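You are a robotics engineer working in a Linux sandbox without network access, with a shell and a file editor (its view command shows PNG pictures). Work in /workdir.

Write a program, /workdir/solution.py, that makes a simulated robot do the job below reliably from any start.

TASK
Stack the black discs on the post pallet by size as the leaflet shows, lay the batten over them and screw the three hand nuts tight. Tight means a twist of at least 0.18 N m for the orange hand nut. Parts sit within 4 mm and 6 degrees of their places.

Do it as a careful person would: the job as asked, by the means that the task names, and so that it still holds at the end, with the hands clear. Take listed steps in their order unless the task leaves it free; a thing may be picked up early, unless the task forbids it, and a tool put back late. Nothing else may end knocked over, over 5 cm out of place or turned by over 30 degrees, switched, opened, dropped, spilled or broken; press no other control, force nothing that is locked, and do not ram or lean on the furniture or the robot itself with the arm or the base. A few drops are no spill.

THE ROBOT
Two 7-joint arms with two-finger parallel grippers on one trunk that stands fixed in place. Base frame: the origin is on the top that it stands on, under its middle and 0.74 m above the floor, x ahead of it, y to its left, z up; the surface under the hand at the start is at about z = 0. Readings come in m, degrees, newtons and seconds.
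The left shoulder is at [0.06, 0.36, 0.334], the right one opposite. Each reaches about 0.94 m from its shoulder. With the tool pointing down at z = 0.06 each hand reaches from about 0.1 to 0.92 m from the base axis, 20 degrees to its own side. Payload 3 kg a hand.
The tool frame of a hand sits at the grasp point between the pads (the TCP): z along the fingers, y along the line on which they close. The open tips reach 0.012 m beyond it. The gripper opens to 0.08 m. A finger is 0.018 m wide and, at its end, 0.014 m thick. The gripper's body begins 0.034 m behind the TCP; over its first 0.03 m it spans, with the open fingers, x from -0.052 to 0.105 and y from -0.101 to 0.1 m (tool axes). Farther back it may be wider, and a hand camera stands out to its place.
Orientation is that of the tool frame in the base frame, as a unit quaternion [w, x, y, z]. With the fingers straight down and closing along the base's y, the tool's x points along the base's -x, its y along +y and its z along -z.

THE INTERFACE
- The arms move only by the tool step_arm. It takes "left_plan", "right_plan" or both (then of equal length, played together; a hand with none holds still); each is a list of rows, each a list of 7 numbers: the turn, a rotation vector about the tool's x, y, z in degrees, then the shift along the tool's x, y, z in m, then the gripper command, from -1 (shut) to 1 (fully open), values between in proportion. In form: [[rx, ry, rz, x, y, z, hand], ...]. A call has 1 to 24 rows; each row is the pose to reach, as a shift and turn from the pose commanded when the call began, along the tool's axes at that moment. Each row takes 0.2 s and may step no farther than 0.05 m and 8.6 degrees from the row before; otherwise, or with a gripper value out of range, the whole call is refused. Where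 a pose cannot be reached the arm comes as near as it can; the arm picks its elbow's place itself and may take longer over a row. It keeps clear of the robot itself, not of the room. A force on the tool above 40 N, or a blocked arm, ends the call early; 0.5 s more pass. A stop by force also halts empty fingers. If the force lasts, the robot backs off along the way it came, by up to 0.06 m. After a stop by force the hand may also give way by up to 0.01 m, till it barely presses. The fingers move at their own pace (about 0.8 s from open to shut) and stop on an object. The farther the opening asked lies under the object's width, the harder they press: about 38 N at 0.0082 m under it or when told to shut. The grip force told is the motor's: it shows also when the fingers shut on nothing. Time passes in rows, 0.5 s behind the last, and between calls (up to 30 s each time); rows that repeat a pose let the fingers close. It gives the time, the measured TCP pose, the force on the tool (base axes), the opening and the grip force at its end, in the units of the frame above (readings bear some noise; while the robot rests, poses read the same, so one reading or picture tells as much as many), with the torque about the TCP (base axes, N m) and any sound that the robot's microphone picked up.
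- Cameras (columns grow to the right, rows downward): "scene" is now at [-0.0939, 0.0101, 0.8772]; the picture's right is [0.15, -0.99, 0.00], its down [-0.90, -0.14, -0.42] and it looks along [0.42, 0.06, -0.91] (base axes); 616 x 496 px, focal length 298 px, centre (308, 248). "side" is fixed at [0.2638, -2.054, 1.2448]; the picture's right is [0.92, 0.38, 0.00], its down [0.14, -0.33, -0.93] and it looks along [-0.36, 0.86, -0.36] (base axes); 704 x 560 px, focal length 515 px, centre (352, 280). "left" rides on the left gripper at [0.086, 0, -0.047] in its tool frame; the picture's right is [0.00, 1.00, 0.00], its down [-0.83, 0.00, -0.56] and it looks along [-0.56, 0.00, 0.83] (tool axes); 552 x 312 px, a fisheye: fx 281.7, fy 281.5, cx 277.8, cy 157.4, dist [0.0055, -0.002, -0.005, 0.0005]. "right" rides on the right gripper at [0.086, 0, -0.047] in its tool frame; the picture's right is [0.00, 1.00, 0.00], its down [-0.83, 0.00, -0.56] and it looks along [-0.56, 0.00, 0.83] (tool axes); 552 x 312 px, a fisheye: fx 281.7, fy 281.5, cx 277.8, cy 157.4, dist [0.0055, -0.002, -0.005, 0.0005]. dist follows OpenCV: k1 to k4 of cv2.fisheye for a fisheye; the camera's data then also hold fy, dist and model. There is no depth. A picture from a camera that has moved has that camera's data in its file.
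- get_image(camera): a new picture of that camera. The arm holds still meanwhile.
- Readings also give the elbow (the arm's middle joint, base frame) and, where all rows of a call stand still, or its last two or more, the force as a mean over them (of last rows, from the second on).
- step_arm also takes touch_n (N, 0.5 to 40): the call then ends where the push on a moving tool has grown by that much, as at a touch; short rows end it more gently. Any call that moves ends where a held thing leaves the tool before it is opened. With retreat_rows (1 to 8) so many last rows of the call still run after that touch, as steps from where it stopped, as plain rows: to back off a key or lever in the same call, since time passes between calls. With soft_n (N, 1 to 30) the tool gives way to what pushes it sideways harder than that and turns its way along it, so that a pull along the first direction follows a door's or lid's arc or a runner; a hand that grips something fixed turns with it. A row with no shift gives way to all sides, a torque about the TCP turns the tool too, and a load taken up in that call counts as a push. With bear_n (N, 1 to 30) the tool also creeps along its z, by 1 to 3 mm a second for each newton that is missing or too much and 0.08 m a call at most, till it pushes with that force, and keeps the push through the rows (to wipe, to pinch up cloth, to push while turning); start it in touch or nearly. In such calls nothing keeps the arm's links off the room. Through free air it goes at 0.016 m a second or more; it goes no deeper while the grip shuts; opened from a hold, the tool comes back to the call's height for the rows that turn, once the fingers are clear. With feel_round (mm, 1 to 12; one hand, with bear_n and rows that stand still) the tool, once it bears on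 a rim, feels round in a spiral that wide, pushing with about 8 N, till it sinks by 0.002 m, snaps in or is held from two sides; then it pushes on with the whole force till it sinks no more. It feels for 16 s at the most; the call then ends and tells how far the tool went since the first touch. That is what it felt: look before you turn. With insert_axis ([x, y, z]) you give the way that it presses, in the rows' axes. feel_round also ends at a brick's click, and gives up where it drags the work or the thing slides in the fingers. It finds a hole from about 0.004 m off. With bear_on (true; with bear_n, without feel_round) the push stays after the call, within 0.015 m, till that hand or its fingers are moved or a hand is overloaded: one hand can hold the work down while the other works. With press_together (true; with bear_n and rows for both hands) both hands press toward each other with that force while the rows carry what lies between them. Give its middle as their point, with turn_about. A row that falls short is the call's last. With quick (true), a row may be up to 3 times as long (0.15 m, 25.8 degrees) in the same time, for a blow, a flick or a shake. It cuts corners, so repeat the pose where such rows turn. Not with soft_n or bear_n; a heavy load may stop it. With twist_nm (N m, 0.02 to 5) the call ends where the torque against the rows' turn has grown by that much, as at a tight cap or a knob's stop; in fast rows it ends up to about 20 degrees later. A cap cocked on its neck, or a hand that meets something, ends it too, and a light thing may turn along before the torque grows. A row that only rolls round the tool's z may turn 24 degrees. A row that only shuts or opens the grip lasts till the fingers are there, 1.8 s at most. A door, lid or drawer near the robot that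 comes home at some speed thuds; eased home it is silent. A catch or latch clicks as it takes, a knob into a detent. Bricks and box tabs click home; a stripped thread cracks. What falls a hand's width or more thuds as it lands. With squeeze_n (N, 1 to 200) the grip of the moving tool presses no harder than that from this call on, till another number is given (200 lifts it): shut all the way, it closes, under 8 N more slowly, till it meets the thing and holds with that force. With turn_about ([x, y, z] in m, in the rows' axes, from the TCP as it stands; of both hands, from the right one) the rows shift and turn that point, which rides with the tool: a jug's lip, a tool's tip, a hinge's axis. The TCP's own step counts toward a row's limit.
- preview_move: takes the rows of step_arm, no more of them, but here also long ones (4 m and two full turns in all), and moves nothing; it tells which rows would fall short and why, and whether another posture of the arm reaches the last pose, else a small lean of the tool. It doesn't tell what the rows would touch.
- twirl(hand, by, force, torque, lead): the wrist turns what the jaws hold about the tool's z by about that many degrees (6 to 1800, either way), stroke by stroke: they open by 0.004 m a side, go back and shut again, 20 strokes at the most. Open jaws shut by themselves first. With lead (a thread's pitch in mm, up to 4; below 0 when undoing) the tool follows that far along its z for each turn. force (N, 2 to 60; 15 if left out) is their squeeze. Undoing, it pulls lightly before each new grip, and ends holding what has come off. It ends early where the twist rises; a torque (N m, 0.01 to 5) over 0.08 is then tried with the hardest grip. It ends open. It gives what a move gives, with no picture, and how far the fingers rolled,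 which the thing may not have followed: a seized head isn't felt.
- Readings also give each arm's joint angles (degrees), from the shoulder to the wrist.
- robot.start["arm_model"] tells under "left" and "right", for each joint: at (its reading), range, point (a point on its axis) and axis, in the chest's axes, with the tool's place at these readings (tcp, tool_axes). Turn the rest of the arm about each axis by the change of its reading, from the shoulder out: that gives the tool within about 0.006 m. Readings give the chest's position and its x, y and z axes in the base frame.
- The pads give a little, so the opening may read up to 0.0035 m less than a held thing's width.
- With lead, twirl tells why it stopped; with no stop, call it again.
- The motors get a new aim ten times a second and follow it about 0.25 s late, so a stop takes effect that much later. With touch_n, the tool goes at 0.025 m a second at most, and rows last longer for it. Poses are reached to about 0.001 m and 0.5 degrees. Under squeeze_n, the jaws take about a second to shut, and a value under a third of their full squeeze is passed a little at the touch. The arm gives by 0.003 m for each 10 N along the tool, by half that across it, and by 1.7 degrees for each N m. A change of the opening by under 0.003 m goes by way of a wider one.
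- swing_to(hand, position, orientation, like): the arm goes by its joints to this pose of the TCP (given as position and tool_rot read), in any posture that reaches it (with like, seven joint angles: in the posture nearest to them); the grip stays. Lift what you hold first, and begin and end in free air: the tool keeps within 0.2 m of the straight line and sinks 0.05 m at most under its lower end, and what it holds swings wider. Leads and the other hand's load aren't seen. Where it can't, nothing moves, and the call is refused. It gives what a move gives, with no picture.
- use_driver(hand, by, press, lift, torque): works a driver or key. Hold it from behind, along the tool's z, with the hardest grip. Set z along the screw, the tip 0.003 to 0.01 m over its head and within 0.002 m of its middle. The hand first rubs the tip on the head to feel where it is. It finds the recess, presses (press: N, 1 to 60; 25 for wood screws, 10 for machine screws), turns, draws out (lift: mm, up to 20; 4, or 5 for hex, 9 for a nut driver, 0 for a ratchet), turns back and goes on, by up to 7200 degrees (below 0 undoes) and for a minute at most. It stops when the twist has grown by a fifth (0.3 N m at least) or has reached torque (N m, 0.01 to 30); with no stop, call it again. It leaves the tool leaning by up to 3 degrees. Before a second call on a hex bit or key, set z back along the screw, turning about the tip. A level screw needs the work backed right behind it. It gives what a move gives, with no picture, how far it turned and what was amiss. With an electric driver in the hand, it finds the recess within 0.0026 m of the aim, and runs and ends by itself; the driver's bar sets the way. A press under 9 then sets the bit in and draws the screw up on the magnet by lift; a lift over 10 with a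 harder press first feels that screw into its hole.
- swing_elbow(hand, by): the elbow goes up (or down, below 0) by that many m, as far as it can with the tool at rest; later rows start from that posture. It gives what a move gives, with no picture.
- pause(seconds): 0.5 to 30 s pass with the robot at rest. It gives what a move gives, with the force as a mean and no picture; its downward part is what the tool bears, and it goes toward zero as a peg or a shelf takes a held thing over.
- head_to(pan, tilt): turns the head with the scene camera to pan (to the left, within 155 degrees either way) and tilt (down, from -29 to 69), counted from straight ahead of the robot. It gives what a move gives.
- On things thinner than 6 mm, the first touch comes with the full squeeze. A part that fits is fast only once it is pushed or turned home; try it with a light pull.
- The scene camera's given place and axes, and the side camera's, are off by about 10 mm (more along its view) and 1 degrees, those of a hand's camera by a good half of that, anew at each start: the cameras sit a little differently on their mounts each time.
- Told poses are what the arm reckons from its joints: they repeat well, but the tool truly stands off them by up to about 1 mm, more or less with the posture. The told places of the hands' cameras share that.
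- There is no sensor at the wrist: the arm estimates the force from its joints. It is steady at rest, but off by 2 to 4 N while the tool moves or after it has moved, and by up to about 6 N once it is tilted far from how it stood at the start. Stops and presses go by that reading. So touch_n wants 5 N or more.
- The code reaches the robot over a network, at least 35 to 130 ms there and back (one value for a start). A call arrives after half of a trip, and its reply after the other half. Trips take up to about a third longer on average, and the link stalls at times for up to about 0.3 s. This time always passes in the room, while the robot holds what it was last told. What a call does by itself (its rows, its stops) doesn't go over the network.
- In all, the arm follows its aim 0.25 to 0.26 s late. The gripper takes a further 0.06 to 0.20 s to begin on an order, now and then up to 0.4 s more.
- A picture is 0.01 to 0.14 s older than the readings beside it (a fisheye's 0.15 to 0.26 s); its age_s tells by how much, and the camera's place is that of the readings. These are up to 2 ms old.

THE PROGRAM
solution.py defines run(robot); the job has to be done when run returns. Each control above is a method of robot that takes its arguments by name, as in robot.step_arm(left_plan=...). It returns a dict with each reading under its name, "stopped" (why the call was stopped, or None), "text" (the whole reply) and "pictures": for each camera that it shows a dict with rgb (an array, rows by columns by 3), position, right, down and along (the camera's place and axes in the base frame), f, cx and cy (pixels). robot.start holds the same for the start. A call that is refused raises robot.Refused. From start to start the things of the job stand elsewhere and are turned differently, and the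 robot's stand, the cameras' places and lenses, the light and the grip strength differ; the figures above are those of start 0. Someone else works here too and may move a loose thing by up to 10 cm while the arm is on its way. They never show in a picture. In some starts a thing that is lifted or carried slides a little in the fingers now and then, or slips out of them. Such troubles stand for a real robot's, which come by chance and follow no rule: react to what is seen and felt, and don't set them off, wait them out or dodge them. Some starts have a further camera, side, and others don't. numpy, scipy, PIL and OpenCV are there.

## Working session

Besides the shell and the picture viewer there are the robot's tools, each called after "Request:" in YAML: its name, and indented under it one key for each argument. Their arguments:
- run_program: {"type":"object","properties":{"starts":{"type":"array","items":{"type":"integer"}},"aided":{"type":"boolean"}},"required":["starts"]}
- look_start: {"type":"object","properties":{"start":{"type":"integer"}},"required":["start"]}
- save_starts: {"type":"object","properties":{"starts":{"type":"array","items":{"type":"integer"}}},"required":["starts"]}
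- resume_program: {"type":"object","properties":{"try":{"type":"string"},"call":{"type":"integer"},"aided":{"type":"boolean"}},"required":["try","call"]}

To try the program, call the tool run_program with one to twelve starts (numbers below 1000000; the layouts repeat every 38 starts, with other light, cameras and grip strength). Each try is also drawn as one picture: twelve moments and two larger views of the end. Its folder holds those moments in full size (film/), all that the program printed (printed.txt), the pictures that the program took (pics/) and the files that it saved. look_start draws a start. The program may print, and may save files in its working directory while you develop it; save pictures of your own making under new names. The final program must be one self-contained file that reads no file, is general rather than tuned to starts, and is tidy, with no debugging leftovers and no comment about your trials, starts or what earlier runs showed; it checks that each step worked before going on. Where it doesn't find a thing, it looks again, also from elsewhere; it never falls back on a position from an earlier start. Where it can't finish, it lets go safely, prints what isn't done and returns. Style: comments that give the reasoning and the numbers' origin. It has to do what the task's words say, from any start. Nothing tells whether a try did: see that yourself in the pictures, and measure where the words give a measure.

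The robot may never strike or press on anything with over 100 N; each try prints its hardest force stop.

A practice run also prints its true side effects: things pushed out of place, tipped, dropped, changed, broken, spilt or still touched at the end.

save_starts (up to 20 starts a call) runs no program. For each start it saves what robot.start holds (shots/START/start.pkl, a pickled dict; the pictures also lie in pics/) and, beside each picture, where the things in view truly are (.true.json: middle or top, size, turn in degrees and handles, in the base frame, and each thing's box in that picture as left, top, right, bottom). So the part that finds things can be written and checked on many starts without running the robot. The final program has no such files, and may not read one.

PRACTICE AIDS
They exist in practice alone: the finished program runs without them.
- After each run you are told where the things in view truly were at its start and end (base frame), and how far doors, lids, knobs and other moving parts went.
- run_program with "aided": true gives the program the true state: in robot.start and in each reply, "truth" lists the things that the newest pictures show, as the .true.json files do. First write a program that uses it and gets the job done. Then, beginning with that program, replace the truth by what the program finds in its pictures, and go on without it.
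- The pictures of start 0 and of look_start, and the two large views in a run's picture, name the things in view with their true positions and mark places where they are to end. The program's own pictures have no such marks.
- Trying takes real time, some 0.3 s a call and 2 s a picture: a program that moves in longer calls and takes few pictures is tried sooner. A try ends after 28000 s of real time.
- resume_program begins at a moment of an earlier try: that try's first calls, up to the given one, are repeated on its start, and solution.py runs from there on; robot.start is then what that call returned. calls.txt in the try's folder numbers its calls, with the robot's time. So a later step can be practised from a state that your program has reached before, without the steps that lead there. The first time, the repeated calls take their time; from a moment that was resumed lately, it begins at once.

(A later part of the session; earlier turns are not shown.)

```bash
cd /workdir && cat src/d_shot.py src/e_pallet.py src/f_parts.py
```

```text
# ---------------------------------------------------------------------------------------------
# Pictures, and fitting known outlines to them
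# ---------------------------------------------------------------------------------------------

def told_mount(picture, P, R):
    """A hand camera's turn (rotation vector) and place in the tool's frame, as the robot tells them."""
    axes = np.array([picture['right'], picture['down'], picture['along']]).T
    return np.array([*Rotation.from_matrix(R.T @ axes).as_rotvec(), *(R.T @ (picture['position'] - P))])


def circle(radius, count=48):
    angle = np.linspace(0, 2 * np.pi, count, endpoint=False)
    return radius * np.stack([np.cos(angle), np.sin(angle), 0 * angle], 1)


def box(x, y, z):
    """Points all over a box; with a fisheye, its corners alone would not span its picture."""
    return np.stack(np.meshgrid(*[np.linspace(*ends, 7) for ends in (x, y, z)]), -1).reshape(-1, 3)


def grid(x, y, z, pitch):
    """Points on a level plane, with x along the columns and y along the rows."""
    X, Y = np.meshgrid(np.arange(x[0], x[1] + pitch / 2, pitch), np.arange(y[0], y[1] + pitch / 2, pitch))
    return np.stack([X, Y, np.full_like(X, z)], -1)


def sample(image, pixels):
    pixels = np.asarray(pixels, np.float32)
    flat = pixels.reshape(len(pixels), -1, 2)
    return cv2.remap(image, flat, None, cv2.INTER_LINEAR, borderMode=cv2.BORDER_REPLICATE).reshape(pixels.shape[:-1])


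class Shot:
    """A picture from a hand's camera, with the pose of that hand.

    The mount is shared by all shots of a hand, so that calibrating it corrects earlier shots too."""

    def __init__(self, picture, pose, opening, mount):
        self.pose, self.mount = pose, mount
        self.focal, self.centre = np.array([picture['f'], picture['fy']]), np.array([picture['cx'], picture['cy']])
        self.distortion = [*picture['dist'][::-1], 1.0]
        # Logarithms make contrasts the same in any light; the 10 keeps the grain down in the dark.
        red, green, blue = np.log(cv2.GaussianBlur(picture['rgb'].astype(np.float32), (0, 0), 0.7) + 10).transpose(2, 0, 1)
        self.light, self.redness, self.paleness = (red + green) / 2, red - green, blue - red
        self.fingers = [box((-0.012, 0.012), side * (opening / 2 + np.array(y)), z) @ pose[1].T + pose[0]
                        for side in (1, -1) for y, z in (((-0.002, 0.018), (-0.012, 0.013)), ((0.002, 0.030), (-0.04, -0.005)))]

    def camera(self):
        P, R = self.pose
        return P + R @ self.mount[3:], R @ Rotation.from_rotvec(self.mount[:3]).as_matrix()

    def project(self, points):
        origin, axes = self.camera()
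        local = (points - origin) @ axes
        aside = norm(local[..., :2], axis=-1) + 1e-12
        angle = np.arctan2(aside, local[..., 2])
        bent = angle * np.polyval(self.distortion, np.minimum(angle, 1.3) ** 2)      # 1.3 rad lies past the corners
        return self.centre + self.focal * local[..., :2] * (bent / aside)[..., None]

    def clear_of(self, bodies=(), margin=2):
        """Which pixels show neither the fingers nor these convex bodies (each given as points)."""
        mask = np.zeros(self.light.shape, np.float32)
        mask[3:-3, 3:-3] = 1
        for body in (*self.fingers, *bodies):
            hull = cv2.convexHull(self.project(body).round().astype(np.int32))
            cv2.fillConvexPoly(mask, hull, 0)
            cv2.polylines(mask, [hull], True, 0, 2 * margin)
        return mask


def find_edges(shot, image, points, onward, reach, line=False):
    """Looks across an outline that runs counterclockwise, up to reach pixels to either side, for where
    the image rises outward most steeply, or for a thin dark line.

    Returns the pixels found, the outline's normals in the picture and how strong each find is."""
    pixels = shot.project(points)
    along = shot.project(points + 1e-5 * onward) - pixels
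    along /= norm(along, axis=1, keepdims=True)
    normals = np.stack([-along[:, 1], along[:, 0]], 1)
    steps = np.arange(-reach - 2.5, reach + 2.6, 0.5)
    across = pixels[:, None] + steps[:, None] * normals[:, None]
    profile = sum(sample(image, across + shift * along[:, None]) for shift in (-1, 0, 1)) / 3
    if line:
        response = np.minimum(profile[:, :-8], profile[:, 8:]) - profile[:, 4:-4]
    else:
        response = profile[:, 6:-2] - profile[:, 2:-6]
    steps = steps[4:-4]
    best = 1 + (response * (1 - 0.3 * (steps / reach) ** 2))[:, 1:-1].argmax(1)       # near finds are likelier
    before, peak, after = (response[np.arange(len(best)), best + i] for i in (-1, 0, 1))
    between = ((after - before) / (2 * np.maximum(2 * peak - before - after, 1e-6))).clip(-1, 1)
    return pixels + (steps[best] + 0.5 * between)[:, None] * normals, normals, peak
# ---------------------------------------------------------------------------------------------
# Finding the pallet by what is printed on its deck, and calibrating the cameras on it
# ---------------------------------------------------------------------------------------------

RING_RADIUS = (0.0315, 0.0265, 0.0215)       # the rings printed round the posts
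RINGS = np.concatenate([circle(radius) + (x, 0, DECK_Z) for radius, x in zip(RING_RADIUS, POST_X)])
RINGS_ONWARD = np.tile(np.cross(UP, circle(1.0)), (3, 1))
RINGS_FOUND = 0.05                           # the rings score about 0.15, other print about 0.03
PRINT_PITCH = 0.0005
PRINT_GRID = grid((-0.144, 0.144), (-0.064, 0.064), DECK_Z, PRINT_PITCH)


def upright(xy, radius, low, high):
    return np.concatenate([circle(radius, 24) + at(xy, z) for z in np.linspace(low, high, 4)])


def posts_of(pallet):
    return [pallet.to_base(upright((x, 0), POST_RADIUS + 0.001, DECK_Z, POST_TOP)) for x in POST_X]


def ink(shot, points, pitch, hidden=(), black=np.inf):
    """A top view of the thin dark lines (under 0.007 wide) at a grid of points, and where it is valid.

    It is not valid behind the hidden bodies, nor on broad patches that are darker than the rest by black."""
    pixels = shot.project(points)
    light = sample(shot.light, pixels)
    kernel = np.ones((2 * int(round(0.0035 / pitch)) + 1,) * 2, np.uint8)
    ground = cv2.morphologyEx(light, cv2.MORPH_CLOSE, kernel)
    valid = (sample(shot.clear_of(hidden), pixels) > 0.99) & (cv2.erode(ground, kernel) > np.median(ground) - black)
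    return ground - light, valid


def search_rings(shot, frame, span, heights):
    """The best place for the three rings within span of a frame's origin: (score, pallet, height).

    A camera that sits too low or high on its mount shows the deck at another height."""
    pitch, yaws = 0.0015, np.arange(0, 360, 1.0)
    from_middle = norm(grid((-0.039, 0.039), (-0.039, 0.039), 0, pitch), axis=-1)
    to_end = turn(yaws)[:, :2, 0] * POST_X[2] / pitch
    best = (-1.0, None, None)
    for height in heights:
        points = frame.to_base(grid((-span[0], span[0]), (-span[1], span[1]), height, pitch))
        dark, valid = ink(shot, points, pitch)
        dark = np.minimum(dark, 0.08) * valid                  # faint lines count as much as bold ones
        maps = []
        for radius in RING_RADIUS:
            on, near = (np.exp(-0.5 * ((from_middle - radius) / width) ** 2) for width in (0.001, 0.003))
            maps.append(cv2.filter2D(dark, -1, (on / on.sum() - near / near.sum()).astype(np.float32)))
        rows, columns = np.unravel_index(np.argpartition(-maps[1], 300, axis=None)[:300], dark.shape)
        middles = np.stack([columns, rows], 1)[:, None]
        scores = np.array([sample(score, middles + side * to_end) for score, side in zip(maps, (-1, 0, 1))])
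        total = scores.sum(0) + 3 * scores.min(0)
        i, j = np.unravel_index(total.argmax(), total.shape)
        if total[i, j] > best[0]:
            best = (total[i, j], Thing('pallet', points[rows[i], columns[i], :2], wrap(frame.yaw + yaws[j])), height)
    return best


def find_rings(shot, pallet, reach, height=DECK_Z):
    """Where the rings show near their expected place: (points on the pallet, pixels, normals)."""
    pixels, normals, strength = find_edges(shot, shot.light, pallet.to_base(RINGS) + (height - DECK_Z) * UP,
                                           RINGS_ONWARD @ turn(pallet.yaw).T, reach, line=True)
    seen = (strength > 0.015) & (sample(shot.clear_of(posts_of(pallet)), pixels) > 0.99)
    return RINGS[seen], pixels[seen], normals[seen]


def calibrate(shots, pallet):
    """Corrects the mount of the shots' camera so that they all put the rings in one place.

    The shots are taken at several yaws and heights: only the true mount makes them agree.
    Returns the pallet's place and the shots that show it."""
    searches = [search_rings(shot, pallet, (0.17, 0.08), DECK_Z + np.arange(-0.024, 0.025, 0.003)) for shot in shots]
    good = [i for i, (score, found, _) in enumerate(searches) if score > RINGS_FOUND and abs(wrap(found.yaw - pallet.yaw)) < 8]
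    if np.ptp([0] + [wrap(yaw_of(shots[i].pose[1]) - yaw_of(shots[good[0]].pose[1])) for i in good]) < 80:
        raise Setback('the pallet shows in too few pictures to calibrate a camera')
    finds = [find_rings(shots[i], searches[i][1], 3, searches[i][2]) for i in good]
    shots = [shots[i] for i in good]
    mount, told = shots[0].mount, shots[0].mount.copy()
    spread = np.array([0.01] * 3 + [0.006] * 3)         # a mount is off by about 0.6 degrees and 0.006

    def misses(values):
        mount[:] = told + spread * values[:6]
        trial = Thing('pallet', values[6:8], values[8])
        return np.concatenate([((shot.project(trial.to_base(points)) - pixels) * normals).sum(1)
                               for shot, (points, pixels, normals) in zip(shots, finds)] + [0.3 * values[:6]])

    values = np.array([0.0] * 6 + [*pallet.xy, pallet.yaw])
    for _ in range(2):
        values = least_squares(misses, values, loss='soft_l1', f_scale=0.3, x_scale='jac').x
        miss, pallet = np.median(abs(misses(values))), Thing('pallet', values[6:8], values[8])
        finds = [find_rings(shot, pallet, 2) for shot in shots]
    if miss > 0.3:                                      # pixels; a sound fit misses by 0.1
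        mount[:] = told
        raise Setback('the pictures of the pallet do not agree')
    return pallet, shots


def learn_print(shots, pallet):
    """The deck's rings and labels in the pallet's frame. The labels stay in sight beside full stacks."""
    total, weights = 0, 1e-6
    for shot in shots:
        points = pallet.to_base(PRINT_GRID)
        dark, valid = ink(shot, points, PRINT_PITCH, posts_of(pallet))
        weight = valid * (0.2 / norm(points - shot.camera()[0], axis=-1)) ** 6       # near views are the sharpest
        total, weights = total + weight * dark, weights + weight
    return (total / weights).astype(np.float32)


def align_print(shot, pallet, pattern, hidden):
    """Moves the pallet, by up to some 0.004, till its print matches the shot: (likeness, pallet).

    hidden(pallet) gives the bodies known to stand in front of the deck; a stray disc is told by its black."""
    x, y = PRINT_GRID[..., 0], PRINT_GRID[..., 1]
    for blur in (5, 5, 3, 2, 1.5, 1.5):
        dark, valid = ink(shot, pallet.to_base(PRINT_GRID), PRINT_PITCH, hidden(pallet), black=0.9)
        if (pattern * valid).sum() < 0.1 * pattern.sum():
            return 0.0, pallet
        seen, known = (cv2.GaussianBlur(image * valid, (0, 0), blur) for image in (dark, pattern))
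        by_y, by_x = np.gradient(known, PRINT_PITCH)
        # seen = gain * (known, shifted and turned a little) + offset
        terms = np.stack([-by_x, -by_y, by_x * y - by_y * x, known, np.ones_like(x)], -1)[valid]
        dx, dy, angle, gain, _ = np.linalg.lstsq(terms, seen[valid], rcond=None)[0]
        if gain < 0.05:
            return 0.0, pallet
        pallet = Thing('pallet', pallet.to_base([dx / gain, dy / gain, 0])[:2], pallet.yaw + np.degrees(angle / gain))
    return np.corrcoef(seen[valid], known[valid])[0, 1], pallet


def search_print(shot, pallet, pattern, hidden):
    """The likeliest places of the print within 0.13 and 40 degrees of where the pallet was."""
    pitch, places = 4 * PRINT_PITCH, []
    small = cv2.GaussianBlur(pattern, (0, 0), 2)[::4, ::4]
    small = small - cv2.GaussianBlur(small, (0, 0), 4)
    for yaw in pallet.yaw + np.arange(-40, 41, 2.0):
        frame = Thing('pallet', pallet.xy, yaw)
        points = frame.to_base(grid((-0.274, 0.274), (-0.194, 0.194), DECK_Z, pitch))
        dark, valid = ink(shot, points, pitch, hidden)
        score = cv2.matchTemplate(np.minimum(dark, 0.3) * valid, small, cv2.TM_CCORR)
        _, peak, _, (column, row) = cv2.minMaxLoc(score)
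        places.append((peak, Thing('pallet', points[row + len(small) // 2, column + small.shape[1] // 2, :2], yaw)))
    return [place for _, place in sorted(places, key=lambda entry: -entry[0])[:4]]
# ---------------------------------------------------------------------------------------------
# Finding the loose parts and the leaflet
# ---------------------------------------------------------------------------------------------

TABLE = ((-0.06, 0.76), (-0.78, 0.78))       # the extent of the table top in x and y
BATTEN_HOLE = 0.0055                         # radius
NUT_HUB = 0.005                              # a nut's lobed head stands on a narrow hub this high


def outline_of(kind):
    """A part's outline from above, counterclockwise: points, and the way onward at each."""
    radius = SIZE[kind][0] / 2
    if kind == 'batten':
        along, across = np.linspace(-1, 1, 50) * (BATTEN_LENGTH / 2 - 0.004), np.linspace(-1, 1, 10) * (radius - 0.004)
        half = [(x, -radius, 0, 1, 0, 0) for x in along] + [(BATTEN_LENGTH / 2, y, 0, 0, 1, 0) for y in across]
        whole = np.concatenate([half, np.negative(half)])
        return whole[:, :3], whole[:, 3:]
    points = circle(radius, 72)
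    if kind == 'nut':                         # six lobes, with hollows 0.0028 deep between them
        points *= 1 - 0.0014 / radius * (1 - np.cos(6 * np.radians(np.arange(0, 360, 5))))[:, None]
    onward = np.roll(points, -1, 0) - np.roll(points, 1, 0)
    return points, onward / norm(onward, axis=1, keepdims=True)


def bodies_of(things):
    """Convex sets of points that cover these things, to hide them in a shot."""
    bodies = []
    for thing in things:
        if thing.kind == 'leaflet':
            length, depth, height = np.add(LEAFLET_SIZE, 0.03)
            points = box((-length / 2, length / 2), (-depth / 2, depth / 2), (0, height))
            points[:, 1] *= 1.1 - points[:, 2] / height
        elif thing.kind == 'pallet':
            points = box(*[(-side / 2 - 0.003, side / 2 + 0.003) for side in DECK_SIZE], (0, DECK_Z))
            bodies += posts_of(thing)
        else:                                 # 0.001 wider, for the play of a part on its post
            rim, onward = outline_of(thing.kind)
            rim = (rim + 0.001 * np.cross(onward, UP))[::3]
            points = np.concatenate([rim, rim + SIZE[thing.kind][1] * UP])
        bodies.append(thing.to_base(points))
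    return bodies


@dataclass
class Sighting:
    part: Thing
    swell: float             # by how much the outline seen lies outside the part's own
    likeness: float          # the share of the outline in view along which an edge was found
    in_view: float           # the share of the outline that is in view
    distance: float          # from the camera


def fit_part(shot, part, reaches, clear):
    """Fits a part's silhouette to the shot, looking for it within each of these reaches (pixels) in turn."""
    points, onward = outline_of(part.kind)
    outward = np.cross(onward, UP)
    rim = len(points)
    if part.kind == 'batten':                 # seen from near, its ends are out of the picture but its holes are not
        points = np.concatenate([points] + [circle(BATTEN_HOLE, 24) + (x, 0, 0) for x in POST_X])
        onward = np.concatenate([onward] + [np.cross(UP, circle(1.0, 24))] * 3)
        outward = np.concatenate([outward, np.zeros((72, 3))])
    image, least = (shot.light, 0.12) if part.kind in DISCS else (-shot.redness, 0.05)
    origin, swell = shot.camera()[0], 0.0
    # What a step costs, against a miss of one pixel: 0.001 in x and y, a degree of yaw, 0.001 of swell.
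    cost = np.diag([0.05, 0.05, 1e3 if part.kind in DISCS else 0.05, 0.05])
    for reach in reaches:
        # The silhouette follows the foot of the sides that face the camera, and the top of the others.
        on_top = ((part.to_own(origin) - points) * outward).sum(1) <= 0
        level = np.where(on_top, SIZE[part.kind][1], NUT_HUB * (part.kind == 'nut'))
        outline = part.to_base(points + swell * outward + level[:, None] * UP)
        ways, expected = onward @ turn(part.yaw).T, shot.project(outline)
        pixels, normals, strength = find_edges(shot, image, outline, ways, reach)
        strong = strength > least
        if len(points) > rim:
            pixels[rim:], _, strength = find_edges(shot, shot.light, outline[rim:], ways[rim:], reach)
            strong[rim:] = strength > 0.08
        in_view = sample(clear, expected) > 0.99
        used = in_view & strong & (sample(clear, pixels) > 0.99)
        if used.sum() < 8:
            return Sighting(part, 0.0, 0.0, in_view.mean(), norm(at(part.xy, part.z) - origin))
        off = ((pixels - expected) * normals).sum(1) + 0.5       # in the logarithm, blur draws an edge to its dark side
        moves = ((0.001, 0, 0), (0, 0.001, 0), np.radians(np.cross(UP, outline - at(part.xy, 0))),
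                 0.001 * outward @ turn(part.yaw).T)
        slopes = np.stack([((shot.project(outline + 0.01 * np.array(move)) - expected) * normals).sum(1) * 100
                           for move in moves], 1)
        weight = used * 1.0
        for _ in range(6):                                        # stray edges lose their weight
            step = np.linalg.solve(slopes.T @ (weight[:, None] * slopes) + cost ** 2, slopes.T @ (weight * off))
            miss = off - slopes @ step
            weight = used / (1 + (miss / (0.25 * reach)) ** 2)
        part, swell = replace(part, xy=part.xy + 0.001 * step[:2], yaw=part.yaw + step[2]), swell + 0.001 * step[3]
    return Sighting(part, swell, (used & (abs(miss) < 1.3)).sum() / in_view.sum(), in_view.mean(),
                    norm(at(part.xy, part.z) - origin))


def disc_like(radius):
    return min(DISCS, key=lambda kind: abs(SIZE[kind][0] / 2 - radius))


def sight_part(shot, guess, clear):
    """Fits a part whose place is known to within 0.006; a disc's size and a nut's yaw are open."""
    reach = max(3.0, 0.006 * shot.focal[0] / norm(at(guess.xy, guess.z) - shot.camera()[0]))
    sighting = fit_part(shot, guess, (reach, reach / 2 + 1), clear)
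    part = sighting.part
    if part.kind in DISCS:
        trials = [replace(part, kind=disc_like(SIZE[part.kind][0] / 2 + sighting.swell))]
    else:
        trials = [replace(part, yaw=part.yaw + more) for more in ((0, 20, 40) if part.kind == 'nut' else (0,))]
    return max((fit_part(shot, trial, (reach / 3 + 2, 3, 2), clear) for trial in trials), key=lambda s: s.likeness)


def is_sound(sighting, in_view=0.6):
    """Sizes differ by 0.005 in radius; blur shrinks or swells an outline by up to a pixel."""
    return (sighting.likeness > 0.78 and sighting.in_view >= in_view
            and abs(sighting.swell) < 0.0012 + sighting.distance / 280)


def find_parts(shot, hidden, z=0.0):
    """All parts that a shot shows lying at a height: dark and red patches whose outlines fit."""
    pitch = 0.002
    points = grid(*TABLE, z + 0.008, pitch)
    pixels = shot.project(points)
    clear = shot.clear_of(hidden)
    valid = (sample(clear, pixels) > 0.99) & (norm((points - shot.camera()[0])[..., :2], axis=-1) < 0.48)
    if valid.sum() < 1000:
        return []
    light, redness = (seen - np.median(seen[valid]) for seen in (sample(shot.light, pixels), sample(shot.redness, pixels)))
    guesses = []
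    for darker in (0.6, 1.0, 1.5):            # the darker levels tell a disc from the hand's shadow round it
        patches = valid & (light < -darker) & (redness < 0.15)
        patches = cv2.morphologyEx(patches.astype(np.uint8), cv2.MORPH_CLOSE, np.ones((5, 5), np.uint8))
        depth = cv2.distanceTransform(patches, cv2.DIST_L2, 5) * pitch
        peaks = (depth == cv2.dilate(depth, np.ones((15, 15)))) & (depth > 0.014) & (depth < 0.038)
        for row, column in np.argwhere(peaks):
            around = circle((depth[row, column] + 0.015) / pitch)[None, :, :2] + (column, row)
            if sample(patches, around).mean() < 0.3:
                guesses.append(Thing(disc_like(depth[row, column]), points[row, column, :2]))
    patches = cv2.morphologyEx((valid & (redness > 0.17)).astype(np.uint8), cv2.MORPH_OPEN, np.ones((3, 3), np.uint8))
    for contour in cv2.findContours(patches, cv2.RETR_EXTERNAL, cv2.CHAIN_APPROX_SIMPLE)[0]:
        middle, sides, angle = cv2.minAreaRect(contour)
        xy = points[0, 0, :2] + pitch * np.array(middle)
        if 0.02 < pitch * min(sides) and pitch * max(sides) < 0.07:
            guesses.append(Thing('nut', xy))
        elif 0.025 < pitch * min(sides) < 0.07 and 0.12 < pitch * max(sides) < 0.3:
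            # If an end is out of view, the middle lies off the patch's, one way or the other.
            yaw, missing = angle + 90 * (sides[1] > sides[0]), BATTEN_LENGTH - pitch * max(sides)
            guesses += [Thing('batten', xy + way * missing / 2 * turn(yaw)[:2, 0], yaw)
                        for way in ((1, -1) if missing > 0.008 else (0,))]
    found, tried = [], []
    for guess in guesses:
        if not any(norm(guess.xy - xy) < 0.006 for xy in tried):
            tried.append(guess.xy)
            found.append(sight_part(shot, replace(guess, z=z), clear))
    return best_of([sighting for sighting in found if is_sound(sighting)])


def best_of(sightings):
    """Of sightings that overlap, the nearest and clearest."""
    kept = []
    for one in sorted(sightings, key=lambda s: s.distance / (s.likeness * s.in_view)):
        if all(distance_from(other.part, at(one.part.xy, 0)) > 0.005 for other in kept):
            kept.append(one)
    return kept


def count_discs(shot, xy, kind):
    """How many discs sit on a post: below the top one's far rim the picture is dark, above it not."""
    rim = outline_of(kind)[0]
    away = xy - shot.camera()[0][:2]
    rim = rim[rim[:, :2] @ away > 0.5 * norm(rim[0]) * norm(away)]
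    levels = DECK_Z + (np.arange(COUNT[kind] + 2) + 0.5) * SIZE[kind][1]
    light = sample(shot.light, shot.project(rim + at(xy, 0) + levels[:, None, None] * UP))
    steps = np.median(np.diff(light, axis=0), axis=1)
    return steps.argmax() + 1 if steps.max() > 0.45 else 0       # the step at a rim is 0.75 to 2, at print under 0.3


def find_leaflet(shots):
    """The leaflet's place: where its face toward the cameras is white along its border and its surroundings are not."""
    length, depth, height = LEAFLET_SIZE
    slope = np.hypot(height, depth / 2)

    def border(inset):
        """Points along the foot and the two sides of the face; up is measured along its slope."""
        spots = [(x, inset) for x in np.linspace(-0.45, 0.45, 12) * length]
        spots += [(side * (length / 2 - inset), up) for side in (1, -1) for up in np.linspace(0.1, 0.9, 6) * slope]
        x, up = np.transpose(spots)
        return np.stack([x, -depth / 2 * (1 - up / slope), height * up / slope], 1)

    views = []
    for shot in shots:
        clear = shot.clear_of()
        table = shot.project(grid(*TABLE, 0, 0.02))
        on_table = sample(clear, table) > 0.99
        paler, lighter = (image - np.median(sample(image, table)[on_table]) for image in (shot.paleness, shot.light))
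        white = cv2.morphologyEx(((paler > 0.22) & (lighter > -0.5)).astype(np.float32), cv2.MORPH_CLOSE, np.ones((5, 5)))
        views.append((shot, cv2.GaussianBlur(white, (0, 0), 1.5), clear))

    def score(places, inset):
        total = np.zeros(len(places))
        for shot, white, clear in views:
            inside, outside = (shot.project(border(way) @ np.swapaxes(turn(places[:, 2]), 1, 2)
                                            + (places * [1, 1, 0])[:, None]) for way in (inset, -inset))
            total += ((sample(white, inside) - sample(white, outside)) * sample(clear, inside) * sample(clear, outside)).sum(1)
        return total

    # It stands to be read from the robot, so its length lies across x.
    places = np.stack(np.meshgrid(np.arange(0.25, 0.76, 0.025), np.arange(-0.5, 0.51, 0.025), np.arange(-130, -49, 10)), -1)
    for inset, step in ((0.025, (0.008, 0.008, 2.5)), (0.012, (0.003, 0.003, 1.0)), (0.007, (0, 0, 0))):
        places = places.reshape(-1, 3)
        scores = score(places, inset)
        best = places[scores.argmax()]
        places = best + np.stack(np.meshgrid(*[np.arange(-4, 5) * size for size in step]), -1)
    return Thing('leaflet', best[:2], best[2]) if scores.max() > 10 else None
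```

```bash
cd /workdir && cat src/g_table.py src/i_run.py dev_log.py dev_run.py rl.py
```

```text
# ---------------------------------------------------------------------------------------------
# What is on the table, and the looks that tell it
# ---------------------------------------------------------------------------------------------

# Views as (x, y, yaw) for the left hand, mirrored for the right. Leaning by 25 degrees at z = 0.42,
# a camera sees about 0.55 by 0.95 of the table. The second round sees behind what the first does not.
SURVEYS = (((0.38, 0.50, -90), (0.38, 0.42, 0), (0.38, 0.15, -90), (0.38, 0.0, 0)),
           ((0.20, 0.68, -90), (0.55, 0.45, -90), (0.52, 0.10, 0), (0.22, 0.04, -90)))
OVER_Z = 0.19                                # from here a camera shows the whole deck past a held part
PRINT_FOUND = 0.75                           # the print matches by 0.9 and more in its true place


class Table:
    """Keeps track of the pallet, the leaflet and the parts."""

    def __init__(self, robot, arms):
        self.robot, self.arms = robot, arms
        self.mounts, self.prints = {}, {}
        self.pallet = self.leaflet = None
        self.loose = []
        self.mounted = []                    # parts on the pallet, in its frame

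    def things(self, but=None):
        known = [self.pallet, self.leaflet, *self.loose, *[self.pallet.carrying(part) for part in self.mounted]]
        return [thing for thing in known if thing is not None and thing is not but]

    def missing(self, kind):
        return COUNT[kind] - sum(part.kind == kind for part in self.loose + self.mounted)

    def park(self, hand):
        if norm(self.arms.aim[hand][0] - PARK[hand][0]) > 0.01:
            self.arms.travel(hand, *PARK[hand], self.things())

    def move(self, hand, P, R):
        """Takes a hand to a pose; the other one gets out of the way first."""
        self.park(OTHER[hand])
        self.arms.travel(hand, P, R, self.things())

    def shoot(self, hand):
        """A picture is up to 0.26 s old, so the hand first comes to rest."""
        self.arms.reading = self.robot.pause(seconds=0.5)
        picture, pose = self.robot.get_image(camera=hand)['pictures'][hand], self.arms.pose(hand)
        if hand not in self.mounts:
            self.mounts[hand] = told_mount(picture, *pose)
        return Shot(picture, pose, self.arms.opening(hand), self.mounts[hand])

    def look_round(self, views):
        shots = []
        for hand in sorted(HANDS, key=lambda hand: -norm(self.arms.aim[hand][0] - PARK[hand][0])):
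            for x, y, yaw in views:
                self.move(hand, np.array([x, y * SIDE[hand], 0.42]), down(yaw * SIDE[hand], 25))
                shots.append(self.shoot(hand))
        return shots

    def views_of_pallet(self, hand):
        """Four poses that show the deck from all round, at two heights."""
        choices = []
        for z in (0.17, 0.23):
            poses = []
            for twist in np.arange(TWIST_RANGE[0] + 10, TWIST_RANGE[1], 10):
                # The camera looks 34 degrees inward, so its axis meets the deck this far from under the TCP.
                R = from_polar(hand, (*reach_of(hand, self.pallet.xy), z, twist, 0))[1]
                ideal = at(self.pallet.xy, z) + (0.68 * z - 0.077) * R[:, 0]
                reach, bearing = reach_of(hand, ideal)
                P = from_polar(hand, (np.clip(reach, *PLAIN_REACH), bearing, z, 0, 0))[0]
                if (norm(P - ideal) < 0.05 and can_twist(hand, P, yaw_of(R))
                        and self.arms.path_clearance(hand, [(P, R)], self.things()) > 0.025):
                    poses.append((P, R))
            choices += [poses] if poses else []
        return [poses[round(i / 3 * (len(poses) - 1))] for i, poses in enumerate((choices * 4)[:4])]

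    def find_all(self, rounds):
        """Finds the pallet and the leaflet, calibrates both cameras, and lists the parts."""
        shots = [shot for views in SURVEYS[:rounds] for shot in self.look_round(views)]
        heights = DECK_Z + np.array([-0.008, 0, 0.008])
        score, pallet, _ = max((search_rings(shot, Thing('table', np.array([0.4, 0.0])), (0.35, 0.6), heights)
                                for shot in shots), key=lambda found: found[0])
        leaflet = find_leaflet(shots)
        if score < RINGS_FOUND or leaflet is None:
            raise Setback('the pallet or the leaflet is not to be seen')
        self.pallet, self.leaflet = pallet, leaflet
        for hand in HANDS[::-1]:
            own = [shot for shot in shots if shot.mount is self.mounts[hand]]
            for pose in self.views_of_pallet(hand):
                self.move(hand, *pose)
                own.append(self.shoot(hand))
            self.pallet, good = calibrate(own, self.pallet)
            self.prints[hand] = learn_print(good, self.pallet)
        self.leaflet = find_leaflet(shots) or leaflet
        self.list_parts(shots)

    def list_parts(self, shots):
        """Lists the parts on the table and, where some are missing, those that have fallen on the deck."""
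        on_pallet = bodies_of([self.leaflet] + [self.pallet.carrying(part) for part in self.mounted])
        sightings = [one for shot in shots for one in find_parts(shot, on_pallet + bodies_of([self.pallet]))]
        self.loose = [one.part for one in best_of(sightings)]
        if any(self.missing(kind) > 0 for kind in COUNT):
            sightings = [one for shot in shots for one in find_parts(shot, on_pallet + posts_of(self.pallet), DECK_Z)
                         if (abs(self.pallet.seeing(one.part).xy) < np.divide(DECK_SIZE, 2)).all()]
            self.loose += [one.part for one in best_of(sightings)]

    def survey(self):
        """Lists the parts anew, with a second round of looks if the first does not show them all."""
        shots = []
        for views in SURVEYS:
            shots += self.look_round(views)
            self.list_parts(shots)
            if all(self.missing(kind) <= 0 for kind in COUNT):
                break

    def yaws_over(self, hand, seat):
        """The yaws at which a hand can work over a seat, best first: with the camera over the labels."""
        xy = self.pallet.carrying(seat).xy
        if out_of_reach(hand, xy):
            return []
        return [yaw for yaw in self.pallet.yaw + 90 + np.array([0, 25, -25, 50, -50]) if can_twist(hand, xy, yaw) and
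                self.arms.path_clearance(hand, [(at(xy, z), down(yaw)) for z in (STACK_TOP, OVER_Z)], [self.leaflet]) > 0.012]

    def hands_for(self, seat):
        """The hands that can work over a seat, the one that is out already first."""
        return sorted((hand for hand in HANDS if self.yaws_over(hand, seat)),
                      key=lambda hand: -norm(self.arms.aim[hand][0] - PARK[hand][0]))

    def locate_pallet(self, hand, shot, seat, in_hand):
        """Takes the pallet's place from a shot over a seat, full or not. Returns whether its print showed."""
        def hidden(pallet):
            return posts_of(pallet) + bodies_of(in_hand + [pallet.carrying(part) for part in self.mounted + [seat]])

        likeness, pallet = align_print(shot, self.pallet, self.prints[hand], hidden)
        if likeness < PRINT_FOUND:
            places = search_print(shot, self.pallet, self.prints[hand], bodies_of(in_hand))
            likeness, pallet = max((align_print(shot, place, self.prints[hand], hidden) for place in places),
                                   key=lambda found: found[0])
        if likeness >= PRINT_FOUND:
            self.pallet = pallet
        return likeness >= PRINT_FOUND

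    def look_over(self, hand, seat, grasp=None):
        """Brings a hand over a seat by sight, also if the pallet has been shifted. Returns the last shot."""
        misses = 0
        for _ in range(5):
            yaws, xy = self.yaws_over(hand, seat), self.pallet.carrying(seat).xy
            if not yaws:
                raise Setback('the %s hand cannot work over the pallet' % hand)
            # Not found: from another side, and then from higher up, which shows more.
            P, R = at(xy, OVER_Z + 0.03 * max(misses - 1, 0)), down(yaws[misses % len(yaws)])
            if norm(P - self.arms.aim[hand][0]) > 0.003 or angle_between(R, self.arms.aim[hand][1]) > 3:
                self.move(hand, P, R)
            shot = self.shoot(hand)
            found = self.locate_pallet(hand, shot, seat, [grasp.part_at(*shot.pose)] if grasp else [])
            if found and not misses and norm(self.pallet.carrying(seat).xy - xy) < 0.015:
                return shot
            misses = 0 if found else misses + 1
        raise Setback('the pallet is not to be seen')

    def shows(self, shot, seat):
        """Whether a shot from over a seat shows a part in it."""
        part = self.pallet.carrying(seat)
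        if part.kind in DISCS:
            return count_discs(shot, part.xy, part.kind) * SIZE[part.kind][1] > part.z - DECK_Z + 0.001
        sighting = sight_part(shot, part, shot.clear_of(posts_of(self.pallet)))
        return sighting.likeness > 0.5 and norm(sighting.part.xy - part.xy) < 0.003


def run(robot):
    job = Job(robot)
    places = seats()
    nuts = places[-3:]
    steps = [('find the pallet and the parts', job.begin)]
    steps += [('put on ' + name_of(seat), job.mount, seat) for seat in places]
    steps += [('tighten ' + name_of(seat), job.tighten, seat) for seat in nuts]
    # Each nut presses the batten down a little, which may ease those that were tightened before it.
    steps += [('check ' + name_of(seat), job.tighten, seat) for seat in nuts[:2]]
    while steps and job.persist(*steps[0]):
        steps.pop(0)
    job.persist('clear the hands', job.finish)
    print('Not done: %s, and the %d steps after it.' % (steps[0][0], len(steps) - 1) if steps else 'Done.')
import pickle,time as _t
np.set_printoptions(precision=4, suppress=True, linewidth=200)
class Logged:
    """dev wrapper: logs every call"""
    def __init__(s,robot):
        s.r=robot; s.start=robot.start; s.Refused=robot.Refused; s.f=open('log.txt','w'); s.n=0; s.t=0
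    def say(s,*x): print('   #',*x,file=s.f,flush=True)
    def __getattr__(s,name):
        def call(**kw):
            h=kw.get('hand') or kw.get('camera') or ('left' if 'left_plan' in kw else 'right')
            short={k:(len(v) if k.endswith('plan') else v) for k,v in kw.items() if k not in('position','orientation','like','hand','camera')}
            t0=_t.time()
            try: r=getattr(s.r,name)(**kw)
            except s.Refused as e:
                print('REFUSED',name,h,np.array(kw.get('position',[])),np.array(kw.get('like',[])).round(),e,file=s.f,flush=True); raise
            s.n+=1; print('[%.1f]'%(_t.time()-t0),end=' ',file=s.f)
            if h+'_position' in r:
                print(s.n,round(r['time'],1),name,h[0],short,np.array(r[h+'_position']),'F',r[h+'_contact_force'],'w',r[h+'_opening'],np.array(r[h+'_joint angles']).round().astype(int),r['stopped'] or '',r.get('sound') or '',file=s.f,flush=True)
                if name=='twirl' or 'feel_round' in kw or 'twist_nm' in kw or 'sound' in r['text'] or 'short' in r['text']: s.say(' | '.join(l[:200] for l in [] ) + ' | '.join(l for l in r['text'].split('\n') if not l.startswith(('left_','right_','chest','head','time','stopped'))),r[h+'_wrist_torque'])
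            else: print(s.n,name,h[0],file=s.f,flush=True)
            return r
        return call


_run=run
def run(robot):
    R=Logged(robot); META=[]; out=open('out.txt','w'); last={}
    def say(*x): print(R.n,'%.0f'%last.get('t',0),*x,file=out,flush=True); R.say(*x)
    def after(cls,name,fn):
        old=getattr(cls,name)
        def new(*a,**k):
            r=old(*a,**k); fn(r,*a); return r
        setattr(cls,name,new)
    gi=R.__getattr__('get_image')
    def get_image(**k):
        r=gi(**k); last['r']=r; return r
    R.get_image=get_image
    def shot(sh,t,h):
        last['t']=t.arms.reading['time']; p=last['r']['pictures'][h]
        META.append(dict(n=R.n,h=h,pic={k:v for k,v in p.items() if k!='rgb'},pose=sh.pose,opening=t.arms.opening(h),mount=sh.mount.copy(),truth=last['r'].get('truth'),
             things=[(o.kind,o.xy,o.yaw,o.z) for o in t.things()],mounted=[(o.kind,o.xy,o.yaw,o.z) for o in t.mounted]))
        pickle.dump(META,open('meta.pkl','wb'))
    after(Table,'shoot',shot)
    def found(r,t,*a):
        pickle.dump((t.prints,t.mounts),open('prints.pkl','wb')); say('pallet',t.pallet.xy,round(t.pallet.yaw,1),'leaflet',t.leaflet.xy)
    after(Table,'find_all',found)
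    after(Table,'list_parts',lambda r,t,s: say('missing',[t.missing(k) for k in COUNT],[(p.kind,p.xy) for p in t.loose if p.z]))
    g=globals(); ap=align_print; sp=sight_part
    def align(*a):
        r=ap(*a); last['like']=max(r[0],last.get('like',0)); last['was']=last.get('was') or a[1]; return r
    g['align_print']=align
    def loc(r,t,h,*a):
        w=last.pop('was'); say('  locate',h[0],'%.2f'%last.pop('like'),'shift',((t.pallet.xy-w.xy)*1000).round(1),'%.1f'%(t.pallet.yaw-w.yaw),'yaw %.1f'%t.pallet.yaw)
    after(Table,'locate_pallet',loc)
    def sight(sh,guess,clear):
        r=sp(sh,guess,clear); last['s']='%s d%s sw%.1f like%.2f view%.2f'%(r.part.kind,((r.part.xy-guess.xy)*1000).round(1),r.swell*1000,r.likeness,r.in_view); return r
    g['sight_part']=sight
    op=Job.pick
    def pick(j,gr):
        say('pick',gr.hand,gr.part.kind,gr.part.xy,to_polar(gr.hand,gr.P,gr.R).round(2),'final' if gr.final else 'cramped' if gr.posture is not None else 'shift')
        try: op(j,gr)
        finally: say('  seen',last.get('s'),'w',j.arms.opening(gr.hand))
    Job.pick=pick
    after(Job,'slide_in_hand',lambda r,j,s: say('  slide %.1f'%(r*1000),last['s']))
    after(Table,'shows',lambda r,t,s,seat: say('  shows',name_of(seat),r,'' if seat.kind in DISCS else last['s']))
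    after(Job,'stroke',lambda r,j,h,seat,by,step: step<24 and say('  stroke',h[0],round(r),'total',round(j.turned[seat]),'T',j.arms.torque(h),j.arms.reading['stopped']))
    after(Job,'tighten',lambda r,j,seat: say('tight',name_of(seat),round(j.turned[seat])))
    og=Arms.grip
    def grip(a,h,w,**k):
        T=a.torque(h); og(a,h,w,**k)
        if w==NUT_OPENING: say('  drop %.2f'%(T-a.torque(h)))
    Arms.grip=grip
    import builtins
    def pr(*x,**k):
        if not k: say('PRINT',*x)
        builtins.print(*x,**k)
    g['print']=pr
    _run(R)
from main import *
import pickle,json,glob,os
from PIL import Image
np.set_printoptions(precision=4, suppress=True, linewidth=200)
def load(run):
    M=pickle.load(open(run+'/meta.pkl','rb')); prints,mounts=pickle.load(open(run+'/prints.pkl','rb'))
    out={}
    files=sorted((f for f in glob.glob(run+'/pics/*.png') if not os.path.basename(f).startswith('000')),key=lambda f:int(os.path.basename(f).split('_')[0]))
    for m,f in zip(M,files):
        m['file']=f; m['T']=[Thing(*t) for t in m['things']]; m['M']=[Thing(*t) for t in m['mounted']]
        m['shot']=(lambda m: lambda: Shot(dict(m['pic'],rgb=np.array(Image.open(m['file']).convert('RGB'))),m['pose'],m['opening'],mounts[m['h']]))(m)
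        out[m['n']]=m
    return out,prints
```

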